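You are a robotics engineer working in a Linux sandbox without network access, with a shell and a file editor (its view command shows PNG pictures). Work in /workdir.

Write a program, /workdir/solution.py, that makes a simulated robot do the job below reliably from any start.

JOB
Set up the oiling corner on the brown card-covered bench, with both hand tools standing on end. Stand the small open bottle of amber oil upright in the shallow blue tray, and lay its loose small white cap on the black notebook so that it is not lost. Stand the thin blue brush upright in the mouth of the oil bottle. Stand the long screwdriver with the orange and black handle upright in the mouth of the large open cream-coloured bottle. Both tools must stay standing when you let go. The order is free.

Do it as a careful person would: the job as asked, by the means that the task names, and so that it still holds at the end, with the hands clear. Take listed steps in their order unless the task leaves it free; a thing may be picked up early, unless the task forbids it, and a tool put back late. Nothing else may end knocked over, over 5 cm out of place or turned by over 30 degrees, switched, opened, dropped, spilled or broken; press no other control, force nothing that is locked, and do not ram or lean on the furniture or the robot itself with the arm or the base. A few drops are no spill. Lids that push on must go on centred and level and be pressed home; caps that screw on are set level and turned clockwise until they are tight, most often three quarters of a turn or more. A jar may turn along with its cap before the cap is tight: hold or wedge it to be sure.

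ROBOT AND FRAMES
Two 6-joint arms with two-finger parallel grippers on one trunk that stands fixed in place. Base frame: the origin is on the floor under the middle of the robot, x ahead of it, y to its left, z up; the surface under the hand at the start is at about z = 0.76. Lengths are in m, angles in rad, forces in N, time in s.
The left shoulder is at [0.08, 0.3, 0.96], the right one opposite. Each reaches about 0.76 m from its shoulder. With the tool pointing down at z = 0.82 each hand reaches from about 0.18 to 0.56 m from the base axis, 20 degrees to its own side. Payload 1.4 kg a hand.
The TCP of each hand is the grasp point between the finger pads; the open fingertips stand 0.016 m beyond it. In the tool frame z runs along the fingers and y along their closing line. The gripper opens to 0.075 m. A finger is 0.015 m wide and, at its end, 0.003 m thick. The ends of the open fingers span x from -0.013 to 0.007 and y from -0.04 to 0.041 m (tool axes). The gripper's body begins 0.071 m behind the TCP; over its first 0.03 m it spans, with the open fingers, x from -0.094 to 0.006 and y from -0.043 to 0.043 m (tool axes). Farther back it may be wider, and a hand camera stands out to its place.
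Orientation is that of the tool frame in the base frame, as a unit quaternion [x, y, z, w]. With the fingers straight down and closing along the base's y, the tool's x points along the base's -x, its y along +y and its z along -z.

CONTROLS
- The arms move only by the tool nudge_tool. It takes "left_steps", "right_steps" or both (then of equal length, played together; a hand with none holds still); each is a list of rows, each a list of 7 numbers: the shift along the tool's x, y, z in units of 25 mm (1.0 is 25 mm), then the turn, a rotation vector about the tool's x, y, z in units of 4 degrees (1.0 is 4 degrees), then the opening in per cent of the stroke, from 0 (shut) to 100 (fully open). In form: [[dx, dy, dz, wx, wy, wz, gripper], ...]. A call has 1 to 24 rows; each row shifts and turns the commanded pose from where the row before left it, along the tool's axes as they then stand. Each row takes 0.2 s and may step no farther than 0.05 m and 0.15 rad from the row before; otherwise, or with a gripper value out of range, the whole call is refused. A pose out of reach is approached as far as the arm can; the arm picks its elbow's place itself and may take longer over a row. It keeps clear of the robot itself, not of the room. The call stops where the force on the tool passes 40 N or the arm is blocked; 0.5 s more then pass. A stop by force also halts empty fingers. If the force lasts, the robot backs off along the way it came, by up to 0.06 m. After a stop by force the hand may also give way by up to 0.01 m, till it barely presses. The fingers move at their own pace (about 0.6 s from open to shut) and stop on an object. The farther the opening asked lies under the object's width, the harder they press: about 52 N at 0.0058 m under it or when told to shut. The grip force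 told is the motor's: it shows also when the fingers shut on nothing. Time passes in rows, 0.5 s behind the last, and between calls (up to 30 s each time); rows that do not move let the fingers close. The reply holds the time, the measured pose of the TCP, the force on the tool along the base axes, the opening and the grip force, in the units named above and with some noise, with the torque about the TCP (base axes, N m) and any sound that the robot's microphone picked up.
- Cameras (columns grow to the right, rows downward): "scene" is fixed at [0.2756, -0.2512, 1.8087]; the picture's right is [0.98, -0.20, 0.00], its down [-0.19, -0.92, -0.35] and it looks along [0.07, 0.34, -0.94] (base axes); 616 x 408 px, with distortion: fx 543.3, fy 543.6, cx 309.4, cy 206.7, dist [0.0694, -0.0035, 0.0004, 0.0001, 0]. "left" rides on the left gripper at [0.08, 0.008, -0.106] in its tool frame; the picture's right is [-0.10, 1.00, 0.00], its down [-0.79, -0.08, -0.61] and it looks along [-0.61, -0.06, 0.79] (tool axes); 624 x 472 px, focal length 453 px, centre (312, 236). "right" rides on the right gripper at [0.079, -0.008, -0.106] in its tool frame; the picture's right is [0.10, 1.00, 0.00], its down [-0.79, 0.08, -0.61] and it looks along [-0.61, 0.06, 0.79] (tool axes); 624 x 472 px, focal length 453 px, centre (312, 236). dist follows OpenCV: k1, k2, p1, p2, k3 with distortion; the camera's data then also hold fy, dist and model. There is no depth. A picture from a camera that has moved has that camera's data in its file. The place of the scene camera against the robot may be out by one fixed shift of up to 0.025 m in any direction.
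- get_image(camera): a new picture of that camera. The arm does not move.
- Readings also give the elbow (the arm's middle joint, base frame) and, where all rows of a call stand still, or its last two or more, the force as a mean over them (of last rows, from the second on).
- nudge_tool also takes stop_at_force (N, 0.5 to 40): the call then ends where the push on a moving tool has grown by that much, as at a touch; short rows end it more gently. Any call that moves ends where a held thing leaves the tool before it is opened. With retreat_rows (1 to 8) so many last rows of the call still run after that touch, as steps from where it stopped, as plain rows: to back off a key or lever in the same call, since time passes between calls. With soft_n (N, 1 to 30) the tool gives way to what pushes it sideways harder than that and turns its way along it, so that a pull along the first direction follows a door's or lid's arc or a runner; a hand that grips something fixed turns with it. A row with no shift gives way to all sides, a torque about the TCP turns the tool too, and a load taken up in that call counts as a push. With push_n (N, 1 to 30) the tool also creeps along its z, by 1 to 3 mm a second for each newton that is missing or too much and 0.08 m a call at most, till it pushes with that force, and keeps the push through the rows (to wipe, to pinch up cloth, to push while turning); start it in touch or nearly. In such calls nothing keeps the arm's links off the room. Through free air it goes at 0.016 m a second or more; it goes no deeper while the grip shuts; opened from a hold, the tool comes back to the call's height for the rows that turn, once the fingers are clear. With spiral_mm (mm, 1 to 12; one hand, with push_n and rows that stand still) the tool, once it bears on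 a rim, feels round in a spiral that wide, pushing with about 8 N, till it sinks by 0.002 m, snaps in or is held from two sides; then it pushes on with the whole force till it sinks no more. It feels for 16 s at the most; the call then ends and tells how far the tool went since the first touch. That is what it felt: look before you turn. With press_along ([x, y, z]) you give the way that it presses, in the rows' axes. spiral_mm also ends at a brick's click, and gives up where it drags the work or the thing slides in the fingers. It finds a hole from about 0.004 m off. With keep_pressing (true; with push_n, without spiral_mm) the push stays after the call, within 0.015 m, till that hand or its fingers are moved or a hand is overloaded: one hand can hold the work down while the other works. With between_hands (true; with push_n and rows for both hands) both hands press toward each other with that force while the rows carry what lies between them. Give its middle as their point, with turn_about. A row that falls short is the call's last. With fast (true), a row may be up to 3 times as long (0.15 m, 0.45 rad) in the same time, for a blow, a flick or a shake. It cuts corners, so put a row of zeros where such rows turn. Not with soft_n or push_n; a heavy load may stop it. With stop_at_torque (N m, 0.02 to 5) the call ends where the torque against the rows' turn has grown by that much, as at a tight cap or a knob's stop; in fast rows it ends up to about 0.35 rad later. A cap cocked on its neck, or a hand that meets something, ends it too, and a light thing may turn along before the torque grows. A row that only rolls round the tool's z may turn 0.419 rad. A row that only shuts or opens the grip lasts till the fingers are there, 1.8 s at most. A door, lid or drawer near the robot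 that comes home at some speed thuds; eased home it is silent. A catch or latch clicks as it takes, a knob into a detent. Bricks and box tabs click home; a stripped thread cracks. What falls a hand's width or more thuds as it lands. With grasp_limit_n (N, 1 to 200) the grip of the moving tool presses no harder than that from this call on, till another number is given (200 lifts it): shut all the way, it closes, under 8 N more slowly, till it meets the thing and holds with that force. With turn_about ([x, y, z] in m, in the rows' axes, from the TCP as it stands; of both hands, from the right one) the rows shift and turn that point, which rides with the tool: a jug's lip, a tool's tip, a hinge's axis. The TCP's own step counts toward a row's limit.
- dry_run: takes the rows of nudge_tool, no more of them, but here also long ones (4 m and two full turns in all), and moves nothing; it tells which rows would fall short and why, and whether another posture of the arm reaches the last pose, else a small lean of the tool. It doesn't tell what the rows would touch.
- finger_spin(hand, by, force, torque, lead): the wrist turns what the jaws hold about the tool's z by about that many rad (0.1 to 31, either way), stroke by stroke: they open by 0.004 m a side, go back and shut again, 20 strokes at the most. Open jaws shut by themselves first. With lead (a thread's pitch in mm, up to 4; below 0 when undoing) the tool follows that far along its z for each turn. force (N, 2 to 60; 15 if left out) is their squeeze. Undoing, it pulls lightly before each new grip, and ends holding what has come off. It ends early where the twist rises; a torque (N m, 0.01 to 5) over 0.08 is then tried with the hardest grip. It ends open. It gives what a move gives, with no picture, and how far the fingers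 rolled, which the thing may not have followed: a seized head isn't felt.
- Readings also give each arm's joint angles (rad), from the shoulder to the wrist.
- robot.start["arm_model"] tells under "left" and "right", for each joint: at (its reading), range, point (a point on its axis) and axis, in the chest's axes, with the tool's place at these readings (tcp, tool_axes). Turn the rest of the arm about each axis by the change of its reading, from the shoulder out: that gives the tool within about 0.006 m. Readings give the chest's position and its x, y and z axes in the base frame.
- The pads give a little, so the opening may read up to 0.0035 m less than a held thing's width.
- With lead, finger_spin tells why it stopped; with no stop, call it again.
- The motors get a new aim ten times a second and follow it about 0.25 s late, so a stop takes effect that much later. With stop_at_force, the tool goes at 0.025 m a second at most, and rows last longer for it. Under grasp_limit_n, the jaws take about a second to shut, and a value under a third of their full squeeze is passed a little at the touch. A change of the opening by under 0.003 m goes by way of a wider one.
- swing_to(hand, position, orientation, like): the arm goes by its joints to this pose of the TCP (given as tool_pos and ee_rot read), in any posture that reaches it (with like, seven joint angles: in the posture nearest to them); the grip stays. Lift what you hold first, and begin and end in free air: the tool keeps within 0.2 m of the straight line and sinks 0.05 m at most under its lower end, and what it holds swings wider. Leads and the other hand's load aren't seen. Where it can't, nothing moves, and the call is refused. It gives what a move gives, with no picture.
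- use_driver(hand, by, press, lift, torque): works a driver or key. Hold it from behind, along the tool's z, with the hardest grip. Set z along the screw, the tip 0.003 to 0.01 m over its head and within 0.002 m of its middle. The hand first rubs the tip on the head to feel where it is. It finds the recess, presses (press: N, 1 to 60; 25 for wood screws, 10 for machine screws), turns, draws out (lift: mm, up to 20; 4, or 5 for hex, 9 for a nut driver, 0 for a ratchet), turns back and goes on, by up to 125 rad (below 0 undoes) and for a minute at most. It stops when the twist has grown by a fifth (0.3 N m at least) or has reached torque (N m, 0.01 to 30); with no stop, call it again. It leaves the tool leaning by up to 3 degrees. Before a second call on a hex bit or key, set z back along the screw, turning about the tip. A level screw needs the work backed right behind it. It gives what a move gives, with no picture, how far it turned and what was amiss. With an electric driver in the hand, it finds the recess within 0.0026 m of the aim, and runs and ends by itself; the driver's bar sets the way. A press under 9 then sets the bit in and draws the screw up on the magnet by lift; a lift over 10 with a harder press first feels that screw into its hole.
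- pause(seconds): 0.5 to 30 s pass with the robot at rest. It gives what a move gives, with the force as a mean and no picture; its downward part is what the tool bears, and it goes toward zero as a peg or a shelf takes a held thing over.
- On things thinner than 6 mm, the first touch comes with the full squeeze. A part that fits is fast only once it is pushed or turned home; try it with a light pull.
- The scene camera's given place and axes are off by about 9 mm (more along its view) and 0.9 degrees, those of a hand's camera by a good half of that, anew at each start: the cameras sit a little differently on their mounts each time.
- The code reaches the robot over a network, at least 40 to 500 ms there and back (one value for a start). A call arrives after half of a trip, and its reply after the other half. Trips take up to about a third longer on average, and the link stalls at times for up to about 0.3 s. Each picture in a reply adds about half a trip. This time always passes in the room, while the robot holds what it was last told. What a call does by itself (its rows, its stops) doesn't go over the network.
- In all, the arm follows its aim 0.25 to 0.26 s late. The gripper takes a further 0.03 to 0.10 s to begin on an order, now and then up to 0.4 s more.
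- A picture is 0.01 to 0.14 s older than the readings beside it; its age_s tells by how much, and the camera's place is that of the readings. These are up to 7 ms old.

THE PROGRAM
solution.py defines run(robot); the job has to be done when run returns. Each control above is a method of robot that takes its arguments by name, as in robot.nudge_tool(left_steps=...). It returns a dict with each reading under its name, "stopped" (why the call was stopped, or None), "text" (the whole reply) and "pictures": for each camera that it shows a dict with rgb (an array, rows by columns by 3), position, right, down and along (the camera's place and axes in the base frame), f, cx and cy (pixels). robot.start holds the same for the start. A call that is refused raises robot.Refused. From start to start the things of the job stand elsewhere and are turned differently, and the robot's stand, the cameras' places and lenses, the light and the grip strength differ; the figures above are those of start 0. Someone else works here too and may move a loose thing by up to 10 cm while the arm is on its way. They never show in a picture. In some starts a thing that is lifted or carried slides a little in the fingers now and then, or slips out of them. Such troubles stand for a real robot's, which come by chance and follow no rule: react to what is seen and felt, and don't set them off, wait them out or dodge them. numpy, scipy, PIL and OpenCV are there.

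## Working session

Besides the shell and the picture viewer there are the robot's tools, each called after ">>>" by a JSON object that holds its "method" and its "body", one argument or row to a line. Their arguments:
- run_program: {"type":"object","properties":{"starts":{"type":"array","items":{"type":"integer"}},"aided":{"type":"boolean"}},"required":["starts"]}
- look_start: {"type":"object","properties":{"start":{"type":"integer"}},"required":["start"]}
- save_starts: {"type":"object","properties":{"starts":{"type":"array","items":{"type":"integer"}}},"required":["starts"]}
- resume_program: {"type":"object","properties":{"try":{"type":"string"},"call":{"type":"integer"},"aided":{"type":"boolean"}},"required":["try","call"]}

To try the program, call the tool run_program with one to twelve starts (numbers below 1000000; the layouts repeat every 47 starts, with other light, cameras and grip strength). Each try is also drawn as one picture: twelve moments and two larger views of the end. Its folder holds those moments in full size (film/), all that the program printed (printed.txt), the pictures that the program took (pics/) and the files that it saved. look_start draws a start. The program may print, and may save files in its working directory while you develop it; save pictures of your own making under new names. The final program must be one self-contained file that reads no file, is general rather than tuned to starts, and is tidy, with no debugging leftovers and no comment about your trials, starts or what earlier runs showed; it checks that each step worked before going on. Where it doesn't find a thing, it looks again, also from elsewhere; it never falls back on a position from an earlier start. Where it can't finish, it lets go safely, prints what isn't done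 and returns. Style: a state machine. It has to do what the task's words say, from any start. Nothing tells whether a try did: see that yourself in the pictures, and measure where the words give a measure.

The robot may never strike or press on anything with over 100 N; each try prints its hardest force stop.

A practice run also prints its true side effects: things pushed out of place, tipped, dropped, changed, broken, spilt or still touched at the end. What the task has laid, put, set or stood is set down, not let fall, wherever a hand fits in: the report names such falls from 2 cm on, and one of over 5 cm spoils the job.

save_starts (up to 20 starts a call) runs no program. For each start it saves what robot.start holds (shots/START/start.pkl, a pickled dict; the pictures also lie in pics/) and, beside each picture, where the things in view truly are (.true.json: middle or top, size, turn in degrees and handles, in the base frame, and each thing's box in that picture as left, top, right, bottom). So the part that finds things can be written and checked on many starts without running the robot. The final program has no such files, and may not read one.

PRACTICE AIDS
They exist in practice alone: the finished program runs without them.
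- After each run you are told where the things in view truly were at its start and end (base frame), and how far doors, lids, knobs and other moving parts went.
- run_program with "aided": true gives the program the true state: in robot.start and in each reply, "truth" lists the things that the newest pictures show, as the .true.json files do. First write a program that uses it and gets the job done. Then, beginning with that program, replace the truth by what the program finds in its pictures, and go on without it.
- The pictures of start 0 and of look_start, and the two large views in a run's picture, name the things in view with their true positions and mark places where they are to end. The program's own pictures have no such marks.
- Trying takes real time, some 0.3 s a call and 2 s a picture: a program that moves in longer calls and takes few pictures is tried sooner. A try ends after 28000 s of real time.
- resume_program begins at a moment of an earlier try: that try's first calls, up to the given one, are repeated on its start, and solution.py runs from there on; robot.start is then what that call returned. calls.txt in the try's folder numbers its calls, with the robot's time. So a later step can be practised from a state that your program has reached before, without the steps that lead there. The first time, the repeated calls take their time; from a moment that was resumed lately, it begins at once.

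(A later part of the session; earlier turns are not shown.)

>>> {"method": "run_program", "body": {
  "starts": [48,54,56,70,5,13,14,75],
  "aided": true
}}

```text
start 48: the program ran to its end; ended at 523 s after 261 calls; force stops 1, the hardest at 40 N; side effects: none; picture: runs/027_start48/film.png
truly, at the start (base frame, m): small oil bottle middle [0.623, -0.136, 0.809], turned -13.0 degrees; bobbin tray middle [0.47, 0.01, 0.769], turned 90.0 degrees; small lint brush middle [0.4, -0.091, 0.764], turned -173.0 degrees; cross screwdriver middle [0.291, -0.093, 0.775], turned -89.0 degrees; large glue bottle middle [0.508, -0.124, 0.846], turned 98.0 degrees; lid middle [0.37, 0.06, 0.768], turned 90.0 degrees; tally book middle [0.295, 0.264, 0.768], turned -166.0 degrees; masking tape roll middle [0.432, -0.2, 0.782], turned 90.0 degrees; shoe upper middle [0.578, 0.211, 0.829], its own corners [[0.586, 0.293, 0.813], [0.522, 0.272, 0.814], [0.567, 0.112, 0.813], [0.644, 0.137, 0.811]], 100% lying open; shoe upper middle [0.577, 0.211, 0.826], its own corners [[0.586, 0.293, 0.811], [0.522, 0.272, 0.81], [0.567, 0.112, 0.81], [0.643, 0.137, 0.809]], 100% lying open; shoe upper middle [0.577, 0.211, 0.824], its own corners [[0.586, 0.293, 0.807], [0.522, 0.272, 0.808], [0.567, 0.112, 0.807], [0.643, 0.137, 0.807]], 100% lying open; shoe upper middle [0.577, 0.211, 0.821], its own corners [[0.586, 0.293, 0.805], [0.522, 0.272, 0.805], [0.567, 0.112, 0.804], [0.643, 0.137, 0.804]], 100% lying open; shoe upper middle [0.578, 0.211, 0.818], its own corners [[0.586, 0.293, 0.802], [0.522, 0.272, 0.802], [0.568, 0.112, 0.802], [0.643, 0.137, 0.802]], 100% lying open; shoe upper middle [0.578, 0.211, 0.816], its own corners [[0.586, 0.293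, 0.8], [0.523, 0.272, 0.8], [0.568, 0.112, 0.8], [0.643, 0.137, 0.8]], 100% lying open; red basket middle [0.627, 0.196, 0.814], turned 108.0 degrees; black insole board pack middle [0.627, 0.196, 0.782], turned 108.0 degrees
truly, at the end (base frame, m): small oil bottle middle [0.47, 0.009, 0.814], turned -23.0 degrees; bobbin tray middle [0.47, 0.01, 0.769], turned 90.0 degrees; small lint brush middle [0.471, 0.012, 0.825], turned -180.0 degrees; cross screwdriver middle [0.508, -0.122, 0.928], turned 24.0 degrees; large glue bottle middle [0.509, -0.124, 0.846], turned 98.0 degrees; lid middle [0.296, 0.26, 0.781], turned 111.0 degrees; tally book middle [0.295, 0.264, 0.768], turned -166.0 degrees; masking tape roll middle [0.432, -0.2, 0.782], turned 90.0 degrees
let_go: the left arm stopped: stopped in row 1 (left hand): the force on the tool passed its limit at 40 N (the readings are from after the stop); the commanded pose is now the measured one
end t523 calls 261 cpu 68

start 54: the program ran to its end; ended at 633 s after 312 calls; force stops 0; side effects: none; picture: runs/027_start54/film.png
truly, at the start (base frame, m): small oil bottle middle [0.613, -0.141, 0.809], turned 113.0 degrees; bobbin tray middle [0.47, 0.01, 0.769], turned 90.0 degrees; small lint brush middle [0.405, -0.028, 0.766], turned -98.0 degrees; cross screwdriver middle [0.299, 0.007, 0.777], turned 103.0 degrees; large glue bottle middle [0.573, -0.231, 0.846], turned 0.0 degrees; lid middle [0.37, 0.06, 0.768], turned 90.0 degrees; tally book middle [0.299, 0.248, 0.768], turned 161.0 degrees; masking tape roll middle [0.432, -0.2, 0.782], turned 90.0 degrees; shoe upper middle [0.578, 0.211, 0.829], its own corners [[0.586, 0.293, 0.813], [0.522, 0.272,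 0.814], [0.567, 0.112, 0.813], [0.644, 0.137, 0.811]], 100% lying open; shoe upper middle [0.577, 0.211, 0.826], its own corners [[0.586, 0.293, 0.811], [0.522, 0.272, 0.81], [0.567, 0.112, 0.81], [0.643, 0.137, 0.809]], 100% lying open; shoe upper middle [0.577, 0.211, 0.824], its own corners [[0.586, 0.293, 0.807], [0.522, 0.272, 0.808], [0.567, 0.112, 0.807], [0.643, 0.137, 0.807]], 100% lying open; shoe upper middle [0.577, 0.211, 0.821], its own corners [[0.586, 0.293, 0.805], [0.522, 0.272, 0.805], [0.567, 0.112, 0.804], [0.643, 0.137, 0.804]], 100% lying open; shoe upper middle [0.578, 0.211, 0.818], its own corners [[0.586, 0.293, 0.802], [0.522, 0.272, 0.802], [0.568, 0.112, 0.802], [0.643, 0.137, 0.802]], 100% lying open; shoe upper middle [0.578, 0.211, 0.816], its own corners [[0.586, 0.293, 0.8], [0.523, 0.272, 0.8], [0.568, 0.112, 0.8], [0.643, 0.137, 0.8]], 100% lying open; red basket middle [0.627, 0.196, 0.814], turned 108.0 degrees; black insole board pack middle [0.627, 0.196, 0.782], turned 108.0 degrees
truly, at the end (base frame, m): small oil bottle middle [0.47, 0.006, 0.814], turned 132.0 degrees; bobbin tray middle [0.47, 0.01, 0.769], turned 90.0 degrees; small lint brush middle [0.471, 0.003, 0.825], turned -180.0 degrees; cross screwdriver middle [0.572, -0.229, 0.93], turned 40.0 degrees; large glue bottle middle [0.573, -0.231, 0.846], turned 0.0 degrees; lid middle [0.297, 0.244, 0.781], turned 109.0 degrees; tally book middle [0.299, 0.248, 0.768], turned 161.0 degrees
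carry: the right arm stopped: stopped in row 7 (right hand): the held thing left the tool; the commanded pose is now the measured one
carry: the right arm stopped: stopped in row 7 (right hand): the held thing left the tool; the commanded pose is now the measured one
end t632 calls 312 cpu 70

start 56: the program ran to its end; ended at 539 s after 314 calls; force stops 1, the hardest at 40 N; side effects: none; picture: runs/027_start56/film.png
truly, at the start (base frame, m): small oil bottle middle [0.697, -0.148, 0.809], turned -19.0 degrees; bobbin tray middle [0.52, 0.01, 0.769], turned 90.0 degrees; small lint brush middle [0.455, -0.12, 0.764], turned 15.0 degrees; cross screwdriver middle [0.335, -0.068, 0.775], turned 75.0 degrees; large glue bottle middle [0.6, -0.181, 0.846], turned 106.0 degrees; lid middle [0.42, 0.06, 0.768], turned 90.0 degrees; tally book middle [0.361, 0.204, 0.768], turned 3.0 degrees; masking tape roll middle [0.482, -0.2, 0.782], turned 90.0 degrees; shoe upper middle [0.628, 0.211, 0.829], its own corners [[0.636, 0.293, 0.813], [0.572, 0.272, 0.814], [0.617, 0.112, 0.813], [0.694, 0.137, 0.811]], 100% lying open; shoe upper middle [0.627, 0.211, 0.826], its own corners [[0.636, 0.293, 0.811], [0.572, 0.272, 0.81], [0.617, 0.112, 0.81], [0.693, 0.137, 0.809]], 100% lying open; shoe upper middle [0.627, 0.211, 0.824], its own corners [[0.636, 0.293, 0.807], [0.572, 0.272, 0.808], [0.617, 0.112, 0.807], [0.693, 0.137, 0.807]], 100% lying open; shoe upper middle [0.627, 0.211, 0.821], its own corners [[0.636, 0.293, 0.805], [0.572, 0.272, 0.805], [0.617, 0.112, 0.804], [0.693, 0.137, 0.804]], 100% lying open; shoe upper middle [0.628, 0.211, 0.818], its own corners [[0.636, 0.293, 0.802], [0.572, 0.272, 0.802], [0.618, 0.112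, 0.802], [0.693, 0.137, 0.802]], 100% lying open; shoe upper middle [0.628, 0.211, 0.816], its own corners [[0.636, 0.293, 0.8], [0.573, 0.272, 0.8], [0.618, 0.112, 0.8], [0.693, 0.137, 0.8]], 100% lying open; red basket middle [0.677, 0.196, 0.814], turned 108.0 degrees; black insole board pack middle [0.677, 0.196, 0.782], turned 108.0 degrees
truly, at the end (base frame, m): small oil bottle middle [0.516, 0.008, 0.814], turned -32.0 degrees; bobbin tray middle [0.52, 0.01, 0.769], turned 90.0 degrees; small lint brush middle [0.517, 0.009, 0.825], turned -179.0 degrees; cross screwdriver middle [0.569, -0.159, 0.93], turned 163.0 degrees; large glue bottle middle [0.572, -0.16, 0.846], turned 106.0 degrees; lid middle [0.365, 0.204, 0.781], turned 111.0 degrees; tally book middle [0.361, 0.204, 0.768], turned 3.0 degrees
reach: the right arm stopped: stopped in row 3 (right hand): the force on the tool passed its limit at 40 N (the readings are from after the stop); the commanded pose is now the measured one
end t539 calls 314 cpu 67

start 70: the program ran to its end; ended at 589 s after 264 calls; force stops 0; side effects: glue bottle was pushed out of place; picture: runs/027_start70/film.png
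truly, at the start (base frame, m): small oil bottle middle [0.559, -0.294, 0.809], turned -35.0 degrees; bobbin tray middle [0.47, -0.04, 0.769], turned 90.0 degrees; small lint brush middle [0.41, -0.055, 0.766], turned 86.0 degrees; cross screwdriver middle [0.286, -0.095, 0.776], turned 107.0 degrees; large glue bottle middle [0.468, -0.159, 0.846], turned 180.0 degrees; lid middle [0.37, 0.01, 0.768], turned 90.0 degrees; tally book middle [0.332, 0.189, 0.768], turned -5.0 degrees; shoe upper middle [0.578, 0.161, 0.829], its own corners [[0.586, 0.243, 0.813], [0.522, 0.222, 0.814], [0.567, 0.062, 0.813], [0.644, 0.087, 0.811]], 100% lying open; shoe upper middle [0.577, 0.161, 0.826], its own corners [[0.586, 0.243, 0.811], [0.522, 0.222, 0.81], [0.567, 0.062, 0.81], [0.643, 0.087, 0.809]], 100% lying open; shoe upper middle [0.577, 0.161, 0.824], its own corners [[0.586, 0.243, 0.807], [0.522, 0.222, 0.808], [0.567, 0.062, 0.807], [0.643, 0.087, 0.807]], 100% lying open; shoe upper middle [0.577, 0.161, 0.821], its own corners [[0.586, 0.243, 0.805], [0.522, 0.222, 0.805], [0.567, 0.062, 0.804], [0.643, 0.087, 0.804]], 100% lying open; shoe upper middle [0.578, 0.161, 0.818], its own corners [[0.586, 0.243, 0.802], [0.522, 0.222, 0.802], [0.568, 0.062, 0.802], [0.643, 0.087, 0.802]], 100% lying open; shoe upper middle [0.578, 0.161, 0.816], its own corners [[0.586, 0.243, 0.8], [0.523, 0.222, 0.8], [0.568, 0.062, 0.8], [0.643, 0.087, 0.8]], 100% lying open; red basket middle [0.627, 0.146, 0.814], turned 108.0 degrees; black insole board pack middle [0.627, 0.146, 0.782], turned 108.0 degrees; shoe upper middle [0.681, 0.148, 0.813], its own corners [[0.633, 0.209, 0.837], [0.692, 0.232, 0.818], [0.746, 0.075, 0.813], [0.672, 0.049, 0.825]], 100% lying open
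truly, at the end (base frame, m): small oil bottle middle [0.472, -0.04, 0.814], turned -5.0 degrees; bobbin tray middle [0.47, -0.04, 0.769], turned 90.0 degrees; small lint brush middle [0.473, -0.04, 0.825], turned -180.0 degrees; cross screwdriver middle [0.557, -0.213, 0.93], turned -124.0 degrees; large glue bottle middle [0.559, -0.214, 0.846], turned 137.0 degrees; lid middle [0.332, 0.187, 0.781], turned 119.0 degrees; tally book middle [0.332, 0.189, 0.768], turned -5.0 degrees; masking tape roll middle [0.432, -0.25, 0.782], turned 90.0 degrees
lower: the cream bottle does not go all the way down
end t588 calls 264 cpu 93

start 5: the program ran to its end; ended at 1506 s after 803 calls; force stops 0; side effects: oil bottle tipped; spilled 46 ml or g; glue bottle was pushed out of place; oil bottle was dropped, not set down; something was spilt; picture: runs/027_start5/film.png
truly, at the start (base frame, m): small oil bottle middle [0.605, -0.231, 0.809], turned 91.0 degrees; bobbin tray middle [0.47, -0.09, 0.769], turned 90.0 degrees; small lint brush middle [0.354, -0.207, 0.764], turned -83.0 degrees; cross screwdriver middle [0.297, -0.104, 0.777], turned -81.0 degrees; large glue bottle middle [0.508, -0.224, 0.846], turned 98.0 degrees; lid middle [0.37, -0.04, 0.768], turned 90.0 degrees; tally book middle [0.325, 0.148, 0.768], turned 167.0 degrees; masking tape roll middle [0.432, -0.3, 0.782], turned 90.0 degrees; strap snippet middle [0.378, -0.112, 0.762], its own corners [[0.386, -0.121, 0.762], [0.383, -0.102, 0.762], [0.369, -0.104, 0.762], [0.372, -0.123, 0.762]], 100% lying open; shoe upper middle [0.578, 0.111, 0.829], its own corners [[0.586, 0.193, 0.813], [0.522, 0.172, 0.814], [0.567, 0.012, 0.813], [0.644, 0.037, 0.811]],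 100% lying open; shoe upper middle [0.577, 0.111, 0.826], its own corners [[0.586, 0.193, 0.811], [0.522, 0.172, 0.81], [0.567, 0.012, 0.81], [0.643, 0.037, 0.809]], 100% lying open; shoe upper middle [0.577, 0.111, 0.824], its own corners [[0.586, 0.193, 0.807], [0.522, 0.172, 0.808], [0.567, 0.012, 0.807], [0.643, 0.037, 0.807]], 100% lying open; shoe upper middle [0.577, 0.111, 0.821], its own corners [[0.586, 0.193, 0.805], [0.522, 0.172, 0.805], [0.567, 0.012, 0.804], [0.643, 0.037, 0.804]], 100% lying open; shoe upper middle [0.578, 0.111, 0.818], its own corners [[0.586, 0.193, 0.802], [0.522, 0.172, 0.802], [0.568, 0.012, 0.802], [0.643, 0.037, 0.802]], 100% lying open; shoe upper middle [0.578, 0.111, 0.816], its own corners [[0.586, 0.193, 0.8], [0.523, 0.172, 0.8], [0.568, 0.012, 0.8], [0.643, 0.037, 0.8]], 100% lying open; small tape roll middle [0.675, -0.317, 0.766], turned 90.0 degrees
truly, at the end (base frame, m): small oil bottle middle [0.532, -0.236, 0.786], turned 119.0 degrees; bobbin tray middle [0.47, -0.089, 0.769], turned 90.0 degrees; small lint brush middle [0.375, -0.167, 0.765], turned -112.0 degrees; cross screwdriver middle [0.433, -0.193, 0.93], turned 140.0 degrees; large glue bottle middle [0.435, -0.194, 0.846], turned 100.0 degrees; lid middle [0.324, 0.149, 0.781], turned 90.0 degrees; tally book middle [0.325, 0.148, 0.768], turned 167.0 degrees; masking tape roll middle [0.432, -0.3, 0.782], turned 90.0 degrees
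carry: the right arm stopped: stopped in row 7 (right hand): the held thing left the tool; the commanded pose is now the measured one
find: the oil bottle is nowhere to be seen
find: the oil bottle is nowhere to be seen
reach: the oil bottle seems to have been moved
reach: the oil bottle is not where it was
grasp: the fingers don't hold the oil bottle
align: the oil bottle is not to be seen at the goal
carry: no clear way for the blue brush
align: the oil bottle is not to be seen at the goal
carry: the right hand's load has slipped
rescue: the right arm stopped: stopped in row 2 (right hand): the held thing left the tool; the commanded pose is now the measured one
align: the oil bottle is not to be seen at the goal
lower: the blue brush has met something
rescue: the right arm did not get where it was sent
lower: the blue brush has met something
Not done: standing the oil bottle in the tray
Not done: standing the brush in the oil bottle
end t1505 calls 803 cpu 173

start 13: the program ran to its end; ended at 646 s after 378 calls; force stops 0; side effects: none; picture: runs/027_start13/film.png
truly, at the start (base frame, m): small oil bottle middle [0.56, -0.221, 0.809], turned -104.0 degrees; bobbin tray middle [0.47, 0.01, 0.769], turned 90.0 degrees; small lint brush middle [0.38, -0.035, 0.766], turned -126.0 degrees; cross screwdriver middle [0.295, -0.057, 0.775], turned 93.0 degrees; large glue bottle middle [0.508, -0.124, 0.846], turned 98.0 degrees; lid middle [0.37, 0.06, 0.768], turned 90.0 degrees; tally book middle [0.35, 0.22, 0.768], turned 180.0 degrees; masking tape roll middle [0.432, -0.2, 0.782], turned 90.0 degrees; shoe upper middle [0.578, 0.211, 0.829], its own corners [[0.586, 0.293, 0.813], [0.522, 0.272, 0.814], [0.567, 0.112, 0.813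], [0.644, 0.137, 0.811]], 100% lying open; shoe upper middle [0.577, 0.211, 0.826], its own corners [[0.586, 0.293, 0.811], [0.522, 0.272, 0.81], [0.567, 0.112, 0.81], [0.643, 0.137, 0.809]], 100% lying open; shoe upper middle [0.577, 0.211, 0.824], its own corners [[0.586, 0.293, 0.807], [0.522, 0.272, 0.808], [0.567, 0.112, 0.807], [0.643, 0.137, 0.807]], 100% lying open; shoe upper middle [0.577, 0.211, 0.821], its own corners [[0.586, 0.293, 0.805], [0.522, 0.272, 0.805], [0.567, 0.112, 0.804], [0.643, 0.137, 0.804]], 100% lying open; shoe upper middle [0.578, 0.211, 0.818], its own corners [[0.586, 0.293, 0.802], [0.522, 0.272, 0.802], [0.568, 0.112, 0.802], [0.643, 0.137, 0.802]], 100% lying open; shoe upper middle [0.578, 0.211, 0.816], its own corners [[0.586, 0.293, 0.8], [0.523, 0.272, 0.8], [0.568, 0.112, 0.8], [0.643, 0.137, 0.8]], 100% lying open; red basket middle [0.627, 0.196, 0.814], turned 108.0 degrees; black insole board pack middle [0.627, 0.196, 0.782], turned 108.0 degrees
truly, at the end (base frame, m): small oil bottle middle [0.474, 0.011, 0.814], turned -78.0 degrees; bobbin tray middle [0.47, 0.01, 0.769], turned 90.0 degrees; small lint brush middle [0.476, 0.013, 0.824], turned -179.0 degrees; cross screwdriver middle [0.507, -0.117, 0.93], turned 93.0 degrees; large glue bottle middle [0.509, -0.124, 0.846], turned 98.0 degrees; lid middle [0.362, 0.265, 0.781], turned 125.0 degrees; tally book middle [0.37, 0.29, 0.768], turned -179.0 degrees; masking tape roll middle [0.432, -0.2, 0.782], turned 90.0 degrees
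end t646 calls 378 cpu 75

start 14: the program ran to its end; ended at 577 s after 268 calls; force stops 0; side effects: none; picture: runs/027_start14/film.png
truly, at the start (base frame, m): small oil bottle middle [0.646, -0.192, 0.809], turned 90.0 degrees; bobbin tray middle [0.47, -0.04, 0.769], turned 90.0 degrees; small lint brush middle [0.38, -0.096, 0.766], turned -61.0 degrees; cross screwdriver middle [0.3, -0.07, 0.777], turned 90.0 degrees; large glue bottle middle [0.552, -0.209, 0.846], turned -70.0 degrees; lid middle [0.37, 0.01, 0.768], turned 90.0 degrees; tally book middle [0.329, 0.295, 0.768], turned 177.0 degrees; masking tape roll middle [0.432, -0.25, 0.782], turned 90.0 degrees; shoe upper middle [0.578, 0.161, 0.829], its own corners [[0.586, 0.243, 0.813], [0.522, 0.222, 0.814], [0.567, 0.062, 0.813], [0.644, 0.087, 0.811]], 100% lying open; shoe upper middle [0.577, 0.161, 0.826], its own corners [[0.586, 0.243, 0.811], [0.522, 0.222, 0.81], [0.567, 0.062, 0.81], [0.643, 0.087, 0.809]], 100% lying open; shoe upper middle [0.577, 0.161, 0.824], its own corners [[0.586, 0.243, 0.807], [0.522, 0.222, 0.808], [0.567, 0.062, 0.807], [0.643, 0.087, 0.807]], 100% lying open; shoe upper middle [0.577, 0.161, 0.821], its own corners [[0.586, 0.243, 0.805], [0.522, 0.222, 0.805], [0.567, 0.062, 0.804], [0.643, 0.087, 0.804]], 100% lying open; shoe upper middle [0.578, 0.161, 0.818], its own corners [[0.586, 0.243, 0.802], [0.522, 0.222, 0.802], [0.568, 0.062, 0.802], [0.643, 0.087, 0.802]], 100% lying open; shoe upper middle [0.578, 0.161, 0.816], its own corners [[0.586, 0.243, 0.8], [0.523, 0.222, 0.8], [0.568, 0.062, 0.8], [0.643, 0.087, 0.8]], 100% lying open; strap snippet middle [0.378, -0.062, 0.762], its own corners [[0.386, -0.071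, 0.762], [0.383, -0.052, 0.762], [0.369, -0.054, 0.762], [0.372, -0.073, 0.762]], 100% lying open; red basket middle [0.627, 0.146, 0.814], turned 108.0 degrees
truly, at the end (base frame, m): small oil bottle middle [0.471, -0.043, 0.814], turned 131.0 degrees; bobbin tray middle [0.47, -0.04, 0.769], turned 90.0 degrees; small lint brush middle [0.472, -0.04, 0.825], turned 154.0 degrees; cross screwdriver middle [0.525, -0.19, 0.93], turned -30.0 degrees; large glue bottle middle [0.52, -0.186, 0.846], turned -65.0 degrees; lid middle [0.329, 0.293, 0.781], turned 138.0 degrees; tally book middle [0.329, 0.295, 0.768], turned 177.0 degrees; masking tape roll middle [0.432, -0.25, 0.782], turned 90.0 degrees
carry: the right arm stopped: stopped in row 7 (right hand): the held thing left the tool; the commanded pose is now the measured one
end t577 calls 268 cpu 72

start 75: the program ran to its end; ended at 401 s after 222 calls; force stops 0; side effects: none; picture: runs/027_start75/film.png
truly, at the start (base frame, m): small oil bottle middle [0.615, -0.225, 0.809], turned 84.0 degrees; bobbin tray middle [0.47, 0.01, 0.769], turned 90.0 degrees; small lint brush middle [0.353, -0.022, 0.766], turned -67.0 degrees; cross screwdriver middle [0.287, -0.019, 0.777], turned -87.0 degrees; large glue bottle middle [0.53, -0.188, 0.846], turned -91.0 degrees; lid middle [0.37, 0.06, 0.768], turned 90.0 degrees; tally book middle [0.35, 0.22, 0.768], turned 180.0 degrees; masking tape roll middle [0.432, -0.2, 0.782], turned 90.0 degrees; shoe upper middle [0.578, 0.211, 0.829], its own corners [[0.586, 0.293, 0.813], [0.522, 0.272, 0.814], [0.567, 0.112, 0.813], [0.644, 0.137, 0.811]], 100% lying open; shoe upper middle [0.577, 0.211, 0.826], its own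 corners [[0.586, 0.293, 0.811], [0.522, 0.272, 0.81], [0.567, 0.112, 0.81], [0.643, 0.137, 0.809]], 100% lying open; shoe upper middle [0.577, 0.211, 0.824], its own corners [[0.586, 0.293, 0.807], [0.522, 0.272, 0.808], [0.567, 0.112, 0.807], [0.643, 0.137, 0.807]], 100% lying open; shoe upper middle [0.577, 0.211, 0.821], its own corners [[0.586, 0.293, 0.805], [0.522, 0.272, 0.805], [0.567, 0.112, 0.804], [0.643, 0.137, 0.804]], 100% lying open; shoe upper middle [0.578, 0.211, 0.818], its own corners [[0.586, 0.293, 0.802], [0.522, 0.272, 0.802], [0.568, 0.112, 0.802], [0.643, 0.137, 0.802]], 100% lying open; shoe upper middle [0.578, 0.211, 0.816], its own corners [[0.586, 0.293, 0.8], [0.523, 0.272, 0.8], [0.568, 0.112, 0.8], [0.643, 0.137, 0.8]], 100% lying open; red basket middle [0.627, 0.196, 0.814], turned 108.0 degrees; black insole board pack middle [0.627, 0.196, 0.782], turned 108.0 degrees
truly, at the end (base frame, m): small oil bottle middle [0.469, 0.012, 0.814], turned 108.0 degrees; bobbin tray middle [0.47, 0.01, 0.769], turned 90.0 degrees; small lint brush middle [0.471, 0.012, 0.825], turned 85.0 degrees; cross screwdriver middle [0.528, -0.186, 0.93], turned 35.0 degrees; large glue bottle middle [0.53, -0.188, 0.846], turned -91.0 degrees; lid middle [0.35, 0.218, 0.781], turned 104.0 degrees; tally book middle [0.35, 0.22, 0.768], turned -180.0 degrees
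end t401 calls 222 cpu 59
```

```bash
cd /workdir; cat runs/027_start70/dev.txt | cut -c1-220 | head -120
```

```text
SURVEY None c4 t10 cpu0  
   L0 c5 s tra!0.97/0.0 bas!0.99/0.0 not!0.98/0.0 glu!0.92/0.0 oil!0.68/0.0 cap!0.78/0.0 scr!0.87/0.0 bru!0.83/0.0 tap!0.95/0.0 sho!0.97/0.0
   L1 c6 s tra+0.98/1.0 not+1.00/1.0 glu+0.94/1.0 oil+0.71/1.0 cap+0.78/1.0 scr+0.86/1.0 bru+0.90/1.0
   L2 c8 l tra+1.00/1.0 glu-0.50/0.3 cap+0.76/1.0 scr-0.16/0.3 bru+0.99/1.0
   L3 c10 l tra+0.74/0.3 glu+0.83/0.7 oil+0.88/0.6 bru+0.99/0.7
   L4 c12 l tra+0.93/0.4 not-0.51/0.2 cap+0.95/0.6 bru+1.00/1.0
   L5 c15 l glu-0.64/0.3 oil+0.80/1.0
   L6 c17 l scr+0.87/1.0 bru+0.87/0.4
   L7 c21 r tra+0.98/1.0 cap-0.54/0.3 bru+0.99/1.0
   L8 c23 r not+0.89/0.4 glu+0.77/0.8 scr+0.77/0.5
   L9 c25 r tra+1.00/0.6 cap+0.84/1.0 scr+0.77/0.4 bru+0.98/1.0
   L10 c28 r oil+0.80/1.0
   L11 c30 r tra+0.98/0.5 cap+0.77/1.0 scr+0.97/1.0 bru+0.99/0.9
CHOOSE None c30 t94 cpu22  
   L12 c32 s tra+0.98/1.0 not+0.99/1.0 glu+0.94/1.0 oil+0.71/1.0 cap+0.80/1.0 scr+0.85/1.0 bru+0.92/1.0
FIND cap c32 t99 cpu23  
PLAN cap c32 t99 cpu23  
REACH cap c32 t99 cpu26 left cap m1.80 w28 tilt29 
   L13 c35 s tra+0.98/0.7 not+0.88/0.4 glu+0.94/1.0 oil+0.71/1.0 scr+0.82/1.0
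   L14 c36 l tra+1.00/0.5 cap+0.76/1.0 bru+0.98/1.0
      settle 3.0: 1.5 strain 6.2 err [ 0.  -0.9  1.2]
      settle 3.0: 37.1 1.2 strain 5.9 err [-0.7  0.1 -1. ]
   L15 c38 l tra+0.96/0.4 cap+0.74/1.0 bru+0.98/0.8
      settle 1.7: 15.1 1.5 strain 3.2 err [1.2 0.5 0.7]
      settle 2.0: 9.1 2.0 strain 7.0 err [-1.6 -1.2 -0.1]
GRASP cap c40 t117 cpu27  
      settle 4.0: 25.0 4.0 0.7 strain 6.3 err [-0.1 -0.7 -0.3]
   L16 c44 l tra+0.86/0.4 bru+1.00/0.8
CARRY cap c44 t124 cpu28 width 0.0269 
   L17 c47 l not-0.55/0.2
ALIGN cap c47 t129 cpu28 width 0.0269 
   L18 c48 s tra+0.97/1.0 not+0.91/0.4 glu+0.94/1.0 oil+0.70/1.0 scr+0.85/1.0 bru+0.92/1.0
      settle 1.5: 1.8 1.8 0.8 strain 2.4 err [-0.8 -0.  -0.2]
LOWER cap c50 t133 cpu29  
      settle 2.0: 12.8 0.8 strain 3.5 err [0.1 0.7 0.4]
      settle 2.0: 13.4 1.0 strain 3.8 err [ 0.1 -0.9  0.5]
      settle 1.5: 9.5 0.9 strain 3.7 err [ 0.4  0.7 -0.4]
LET_GO cap c53 t138 cpu29 width 0.0269 
CHOOSE cap c55 t142 cpu29  
   L19 c57 s tra+0.97/1.0 not+0.99/1.0 glu+0.94/1.0 oil+0.70/1.0 cap+0.93/1.0 scr+0.86/1.0 bru+0.92/1.0
FIND cap c57 t146 cpu29  
CHOOSE cap c57 t146 cpu29  
   L20 c58 s tra+0.97/1.0 not+0.99/1.0 glu+0.95/1.0 oil+0.71/1.0 cap+0.94/1.0 scr+0.85/1.0 bru+0.92/1.0
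FIND oil c58 t146 cpu30  
PLAN oil c58 t146 cpu30  
REACH oil c58 t146 cpu33 right oil m1.83 w52 tilt40 
   L21 c60 s tra+0.97/1.0 not+0.99/1.0 glu+0.91/1.0 cap+0.93/1.0 scr+0.84/1.0 bru+0.91/1.0
   L22 c61 r oil+0.74/0.7
      settle 3.0: 0.9 strain 6.1 err [0.3 0.6 0.6]
      settle 3.0: 36.4 2.3 strain 3.4 err [-1.7  1.2 -0.9]
   L23 c63 r oil+0.74/0.6
      settle 1.7: 16.2 0.6 strain 3.5 err [-0.1  0.2 -0.1]
      settle 2.0: 9.0 1.7 strain 2.9 err [ 1.6 -0.4 -0. ]
GRASP oil c65 t163 cpu34  
      settle 4.0: 25.0 10.9 2.2 strain 18.3 err [-0.4  2.1 -0.4]
   L24 c69 r 
CARRY oil c69 t169 cpu34 width 0.0501 
   L25 c74 r tra+0.63/0.4
ALIGN oil c74 t179 cpu35 width 0.0501 
   L26 c75 s tra~0.52/0.2 not+0.99/1.0 glu+0.95/0.8 cap+0.95/1.0 scr+0.84/0.7 bru+0.90/0.5
   L27 c79 l tra+0.76/0.3 glu-0.33/0.2 oil+0.75/0.5 scr+0.79/0.6 bru+0.98/1.0
   L28 c82 l tra+0.95/0.8 glu+0.86/0.6 oil+0.76/0.6 bru+0.99/1.0
      settle 1.5: 4.0 3.9 1.0 strain 14.4 err [-0.1 -0.4 -0.9]
LOWER oil c84 t202 cpu37  
      settle 2.0: 12.1 7.6 3.0 1.5 strain 15.1 err [-0.9 -0.5 -1.1]
      settle 2.0: 12.0 3.2 0.8 strain 1.9 err [-0.  -0.6 -0.3]
      settle 1.5: 8.7 2.1 1.6 strain 3.0 err [0.9 0.1 1.3]
LET_GO oil c91 t210 cpu37 width 0.0501 
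CHOOSE oil c93 t214 cpu37  
   L29 c96 s tra+0.98/0.9 not+0.99/1.0 glu+0.94/1.0 oil+0.74/0.8 cap+0.94/1.0 scr+0.85/1.0 bru+0.92/1.0
FIND oil c96 t226 cpu38  
CHOOSE oil c96 t226 cpu38  
   L30 c97 s tra+0.98/0.9 not+0.99/1.0 glu+0.94/1.0 oil+0.73/0.9 cap+0.94/1.0 scr+0.85/1.0 bru+0.92/1.0
FIND brush c97 t226 cpu39  
PLAN brush c97 t226 cpu39  
REACH brush c97 t226 cpu69 right glue m1.52 w27 tilt40 
   L31 c100 s tra+0.97/0.9 not+0.99/1.0 oil+0.74/0.8 cap+0.94/1.0 scr+0.85/0.8 bru+0.91/1.0
   L32 c101 r glu+0.74/0.6 oil+0.64/0.3
      settle 3.0: 3.2 1.4 strain 4.3 err [-0.3  0.8 -1. ]
      settle 3.0: 35.4 1.5 strain 3.2 err [-0.4 -0.9  1.1]
   L33 c104 r glu+0.78/0.5 oil+0.50/0.2
      settle 1.7: 16.6 1.6 strain 4.4 err [ 1.2 -0.5  0.9]
      settle 2.0: 9.1 1.6 strain 3.0 err [-1.6  0.3 -0.2]
GRASP brush c106 t271 cpu70  
      settle 4.0: 25.0 16.7 2.1 strain 10.3 err [0.5 0.6 2. ]
   L34 c110 r 
CARRY brush c110 t277 cpu70 width 0.0252 
   L35 c112 r 
ALIGN brush c112 t280 cpu70 width 0.0252 
   L36 c113 s tra+0.98/0.9 not+0.99/1.0 oil+0.74/0.9 cap+0.93/1.0 scr+0.83/1.0 bru+0.91/1.0
      settle 1.5: 10.7 2.3 1.2 strain 3.9 err [ 0.6 -0.5  1. ]
LOWER brush c115 t284 cpu71  
      settle 2.0: 9.0 2.3 2.4 1.1 strain 12.1 err [-0.7  0.1 -0.9]
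      settle 2.0: 7.1 3.1 1.4 strain 3.8 err [ 0.5 -1.2  0.6]
      settle 1.5: 9.7 9.2 10.0 strain 21.1 err [ 5.2 -1.   8.5]
lower: the cream bottle does not go all the way down
RECOVER brush c122 t292 cpu71  
RESCUE brush c122 t292 cpu71  
   L37 c125 s tra+0.98/0.9 not+0.99/1.0 oil+0.74/0.9 cap+0.94/1.0 scr+0.83/1.0 bru+0.91/1.0
CARRY brush c125 t296 cpu71 width 0.0252 
   L38 c129 r 
ALIGN brush c129 t304 cpu72 width 0.0252 
   L39 c130 s tra+0.99/0.9 not+0.99/1.0 oil+0.76/0.9 cap+0.94/1.0 scr+0.82/1.0 bru+0.91/1.0
      settle 1.5: 8.1 5.0 1.4 strain 11.7 err [ 0.3 -0.1 -1.3]
LOWER brush c132 t308 cpu72  
      settle 2.0: 11.7 2.3 4.7 1.0 strain 2.6 err [ 0.5  0.7 -0.4]
      settle 2.0: 12.6 1.3 strain 4.5 err [ 0.2 -1.3  0.2]
      settle 1.5: 9.3 8.6 7.6 strain 15.7 err [ 0.3 -1.7  7.5]
LET_GO brush c138 t316 cpu72 width 0.0252 
CHOOSE brush c140 t320 cpu72  
   L40 c142 s tra+0.98/0.9 not+0.99/1.0 glu+0.90/1.0 oil+0.75/0.9 cap+0.94/1.0 scr+0.84/1.0 bru+0.93/1.0
FIND brush c142 t324 cpu73  
PLAN brush c142 t324 cpu73  
REACH brush c142 t324 cpu73 right brush m1.61 w9 tilt30 
   L41 c145 s tra+0.96/0.6 not+0.99/1.0 glu+0.95/0.7 oil+0.75/0.9 cap+0.94/1.0 scr+0.85/1.0 bru+0.95/0.8
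   L42 c146 r tra+0.94/0.6 not+0.90/0.5 scr+0.77/0.5 bru+0.95/1.0
      settle 3.0: 3.1 2.6 strain 5.0 err [-0.9 -1.6 -1.9]
      settle 3.0: 35.3 2.6 strain 5.9 err [0.4 0.8 2.5]
   L43 c149 r tra+0.98/0.6 not+0.68/0.4 bru+0.94/1.0
      settle 1.7: 15.9 1.1 strain 6.2 err [-0.4 -1.  -0.1]
```

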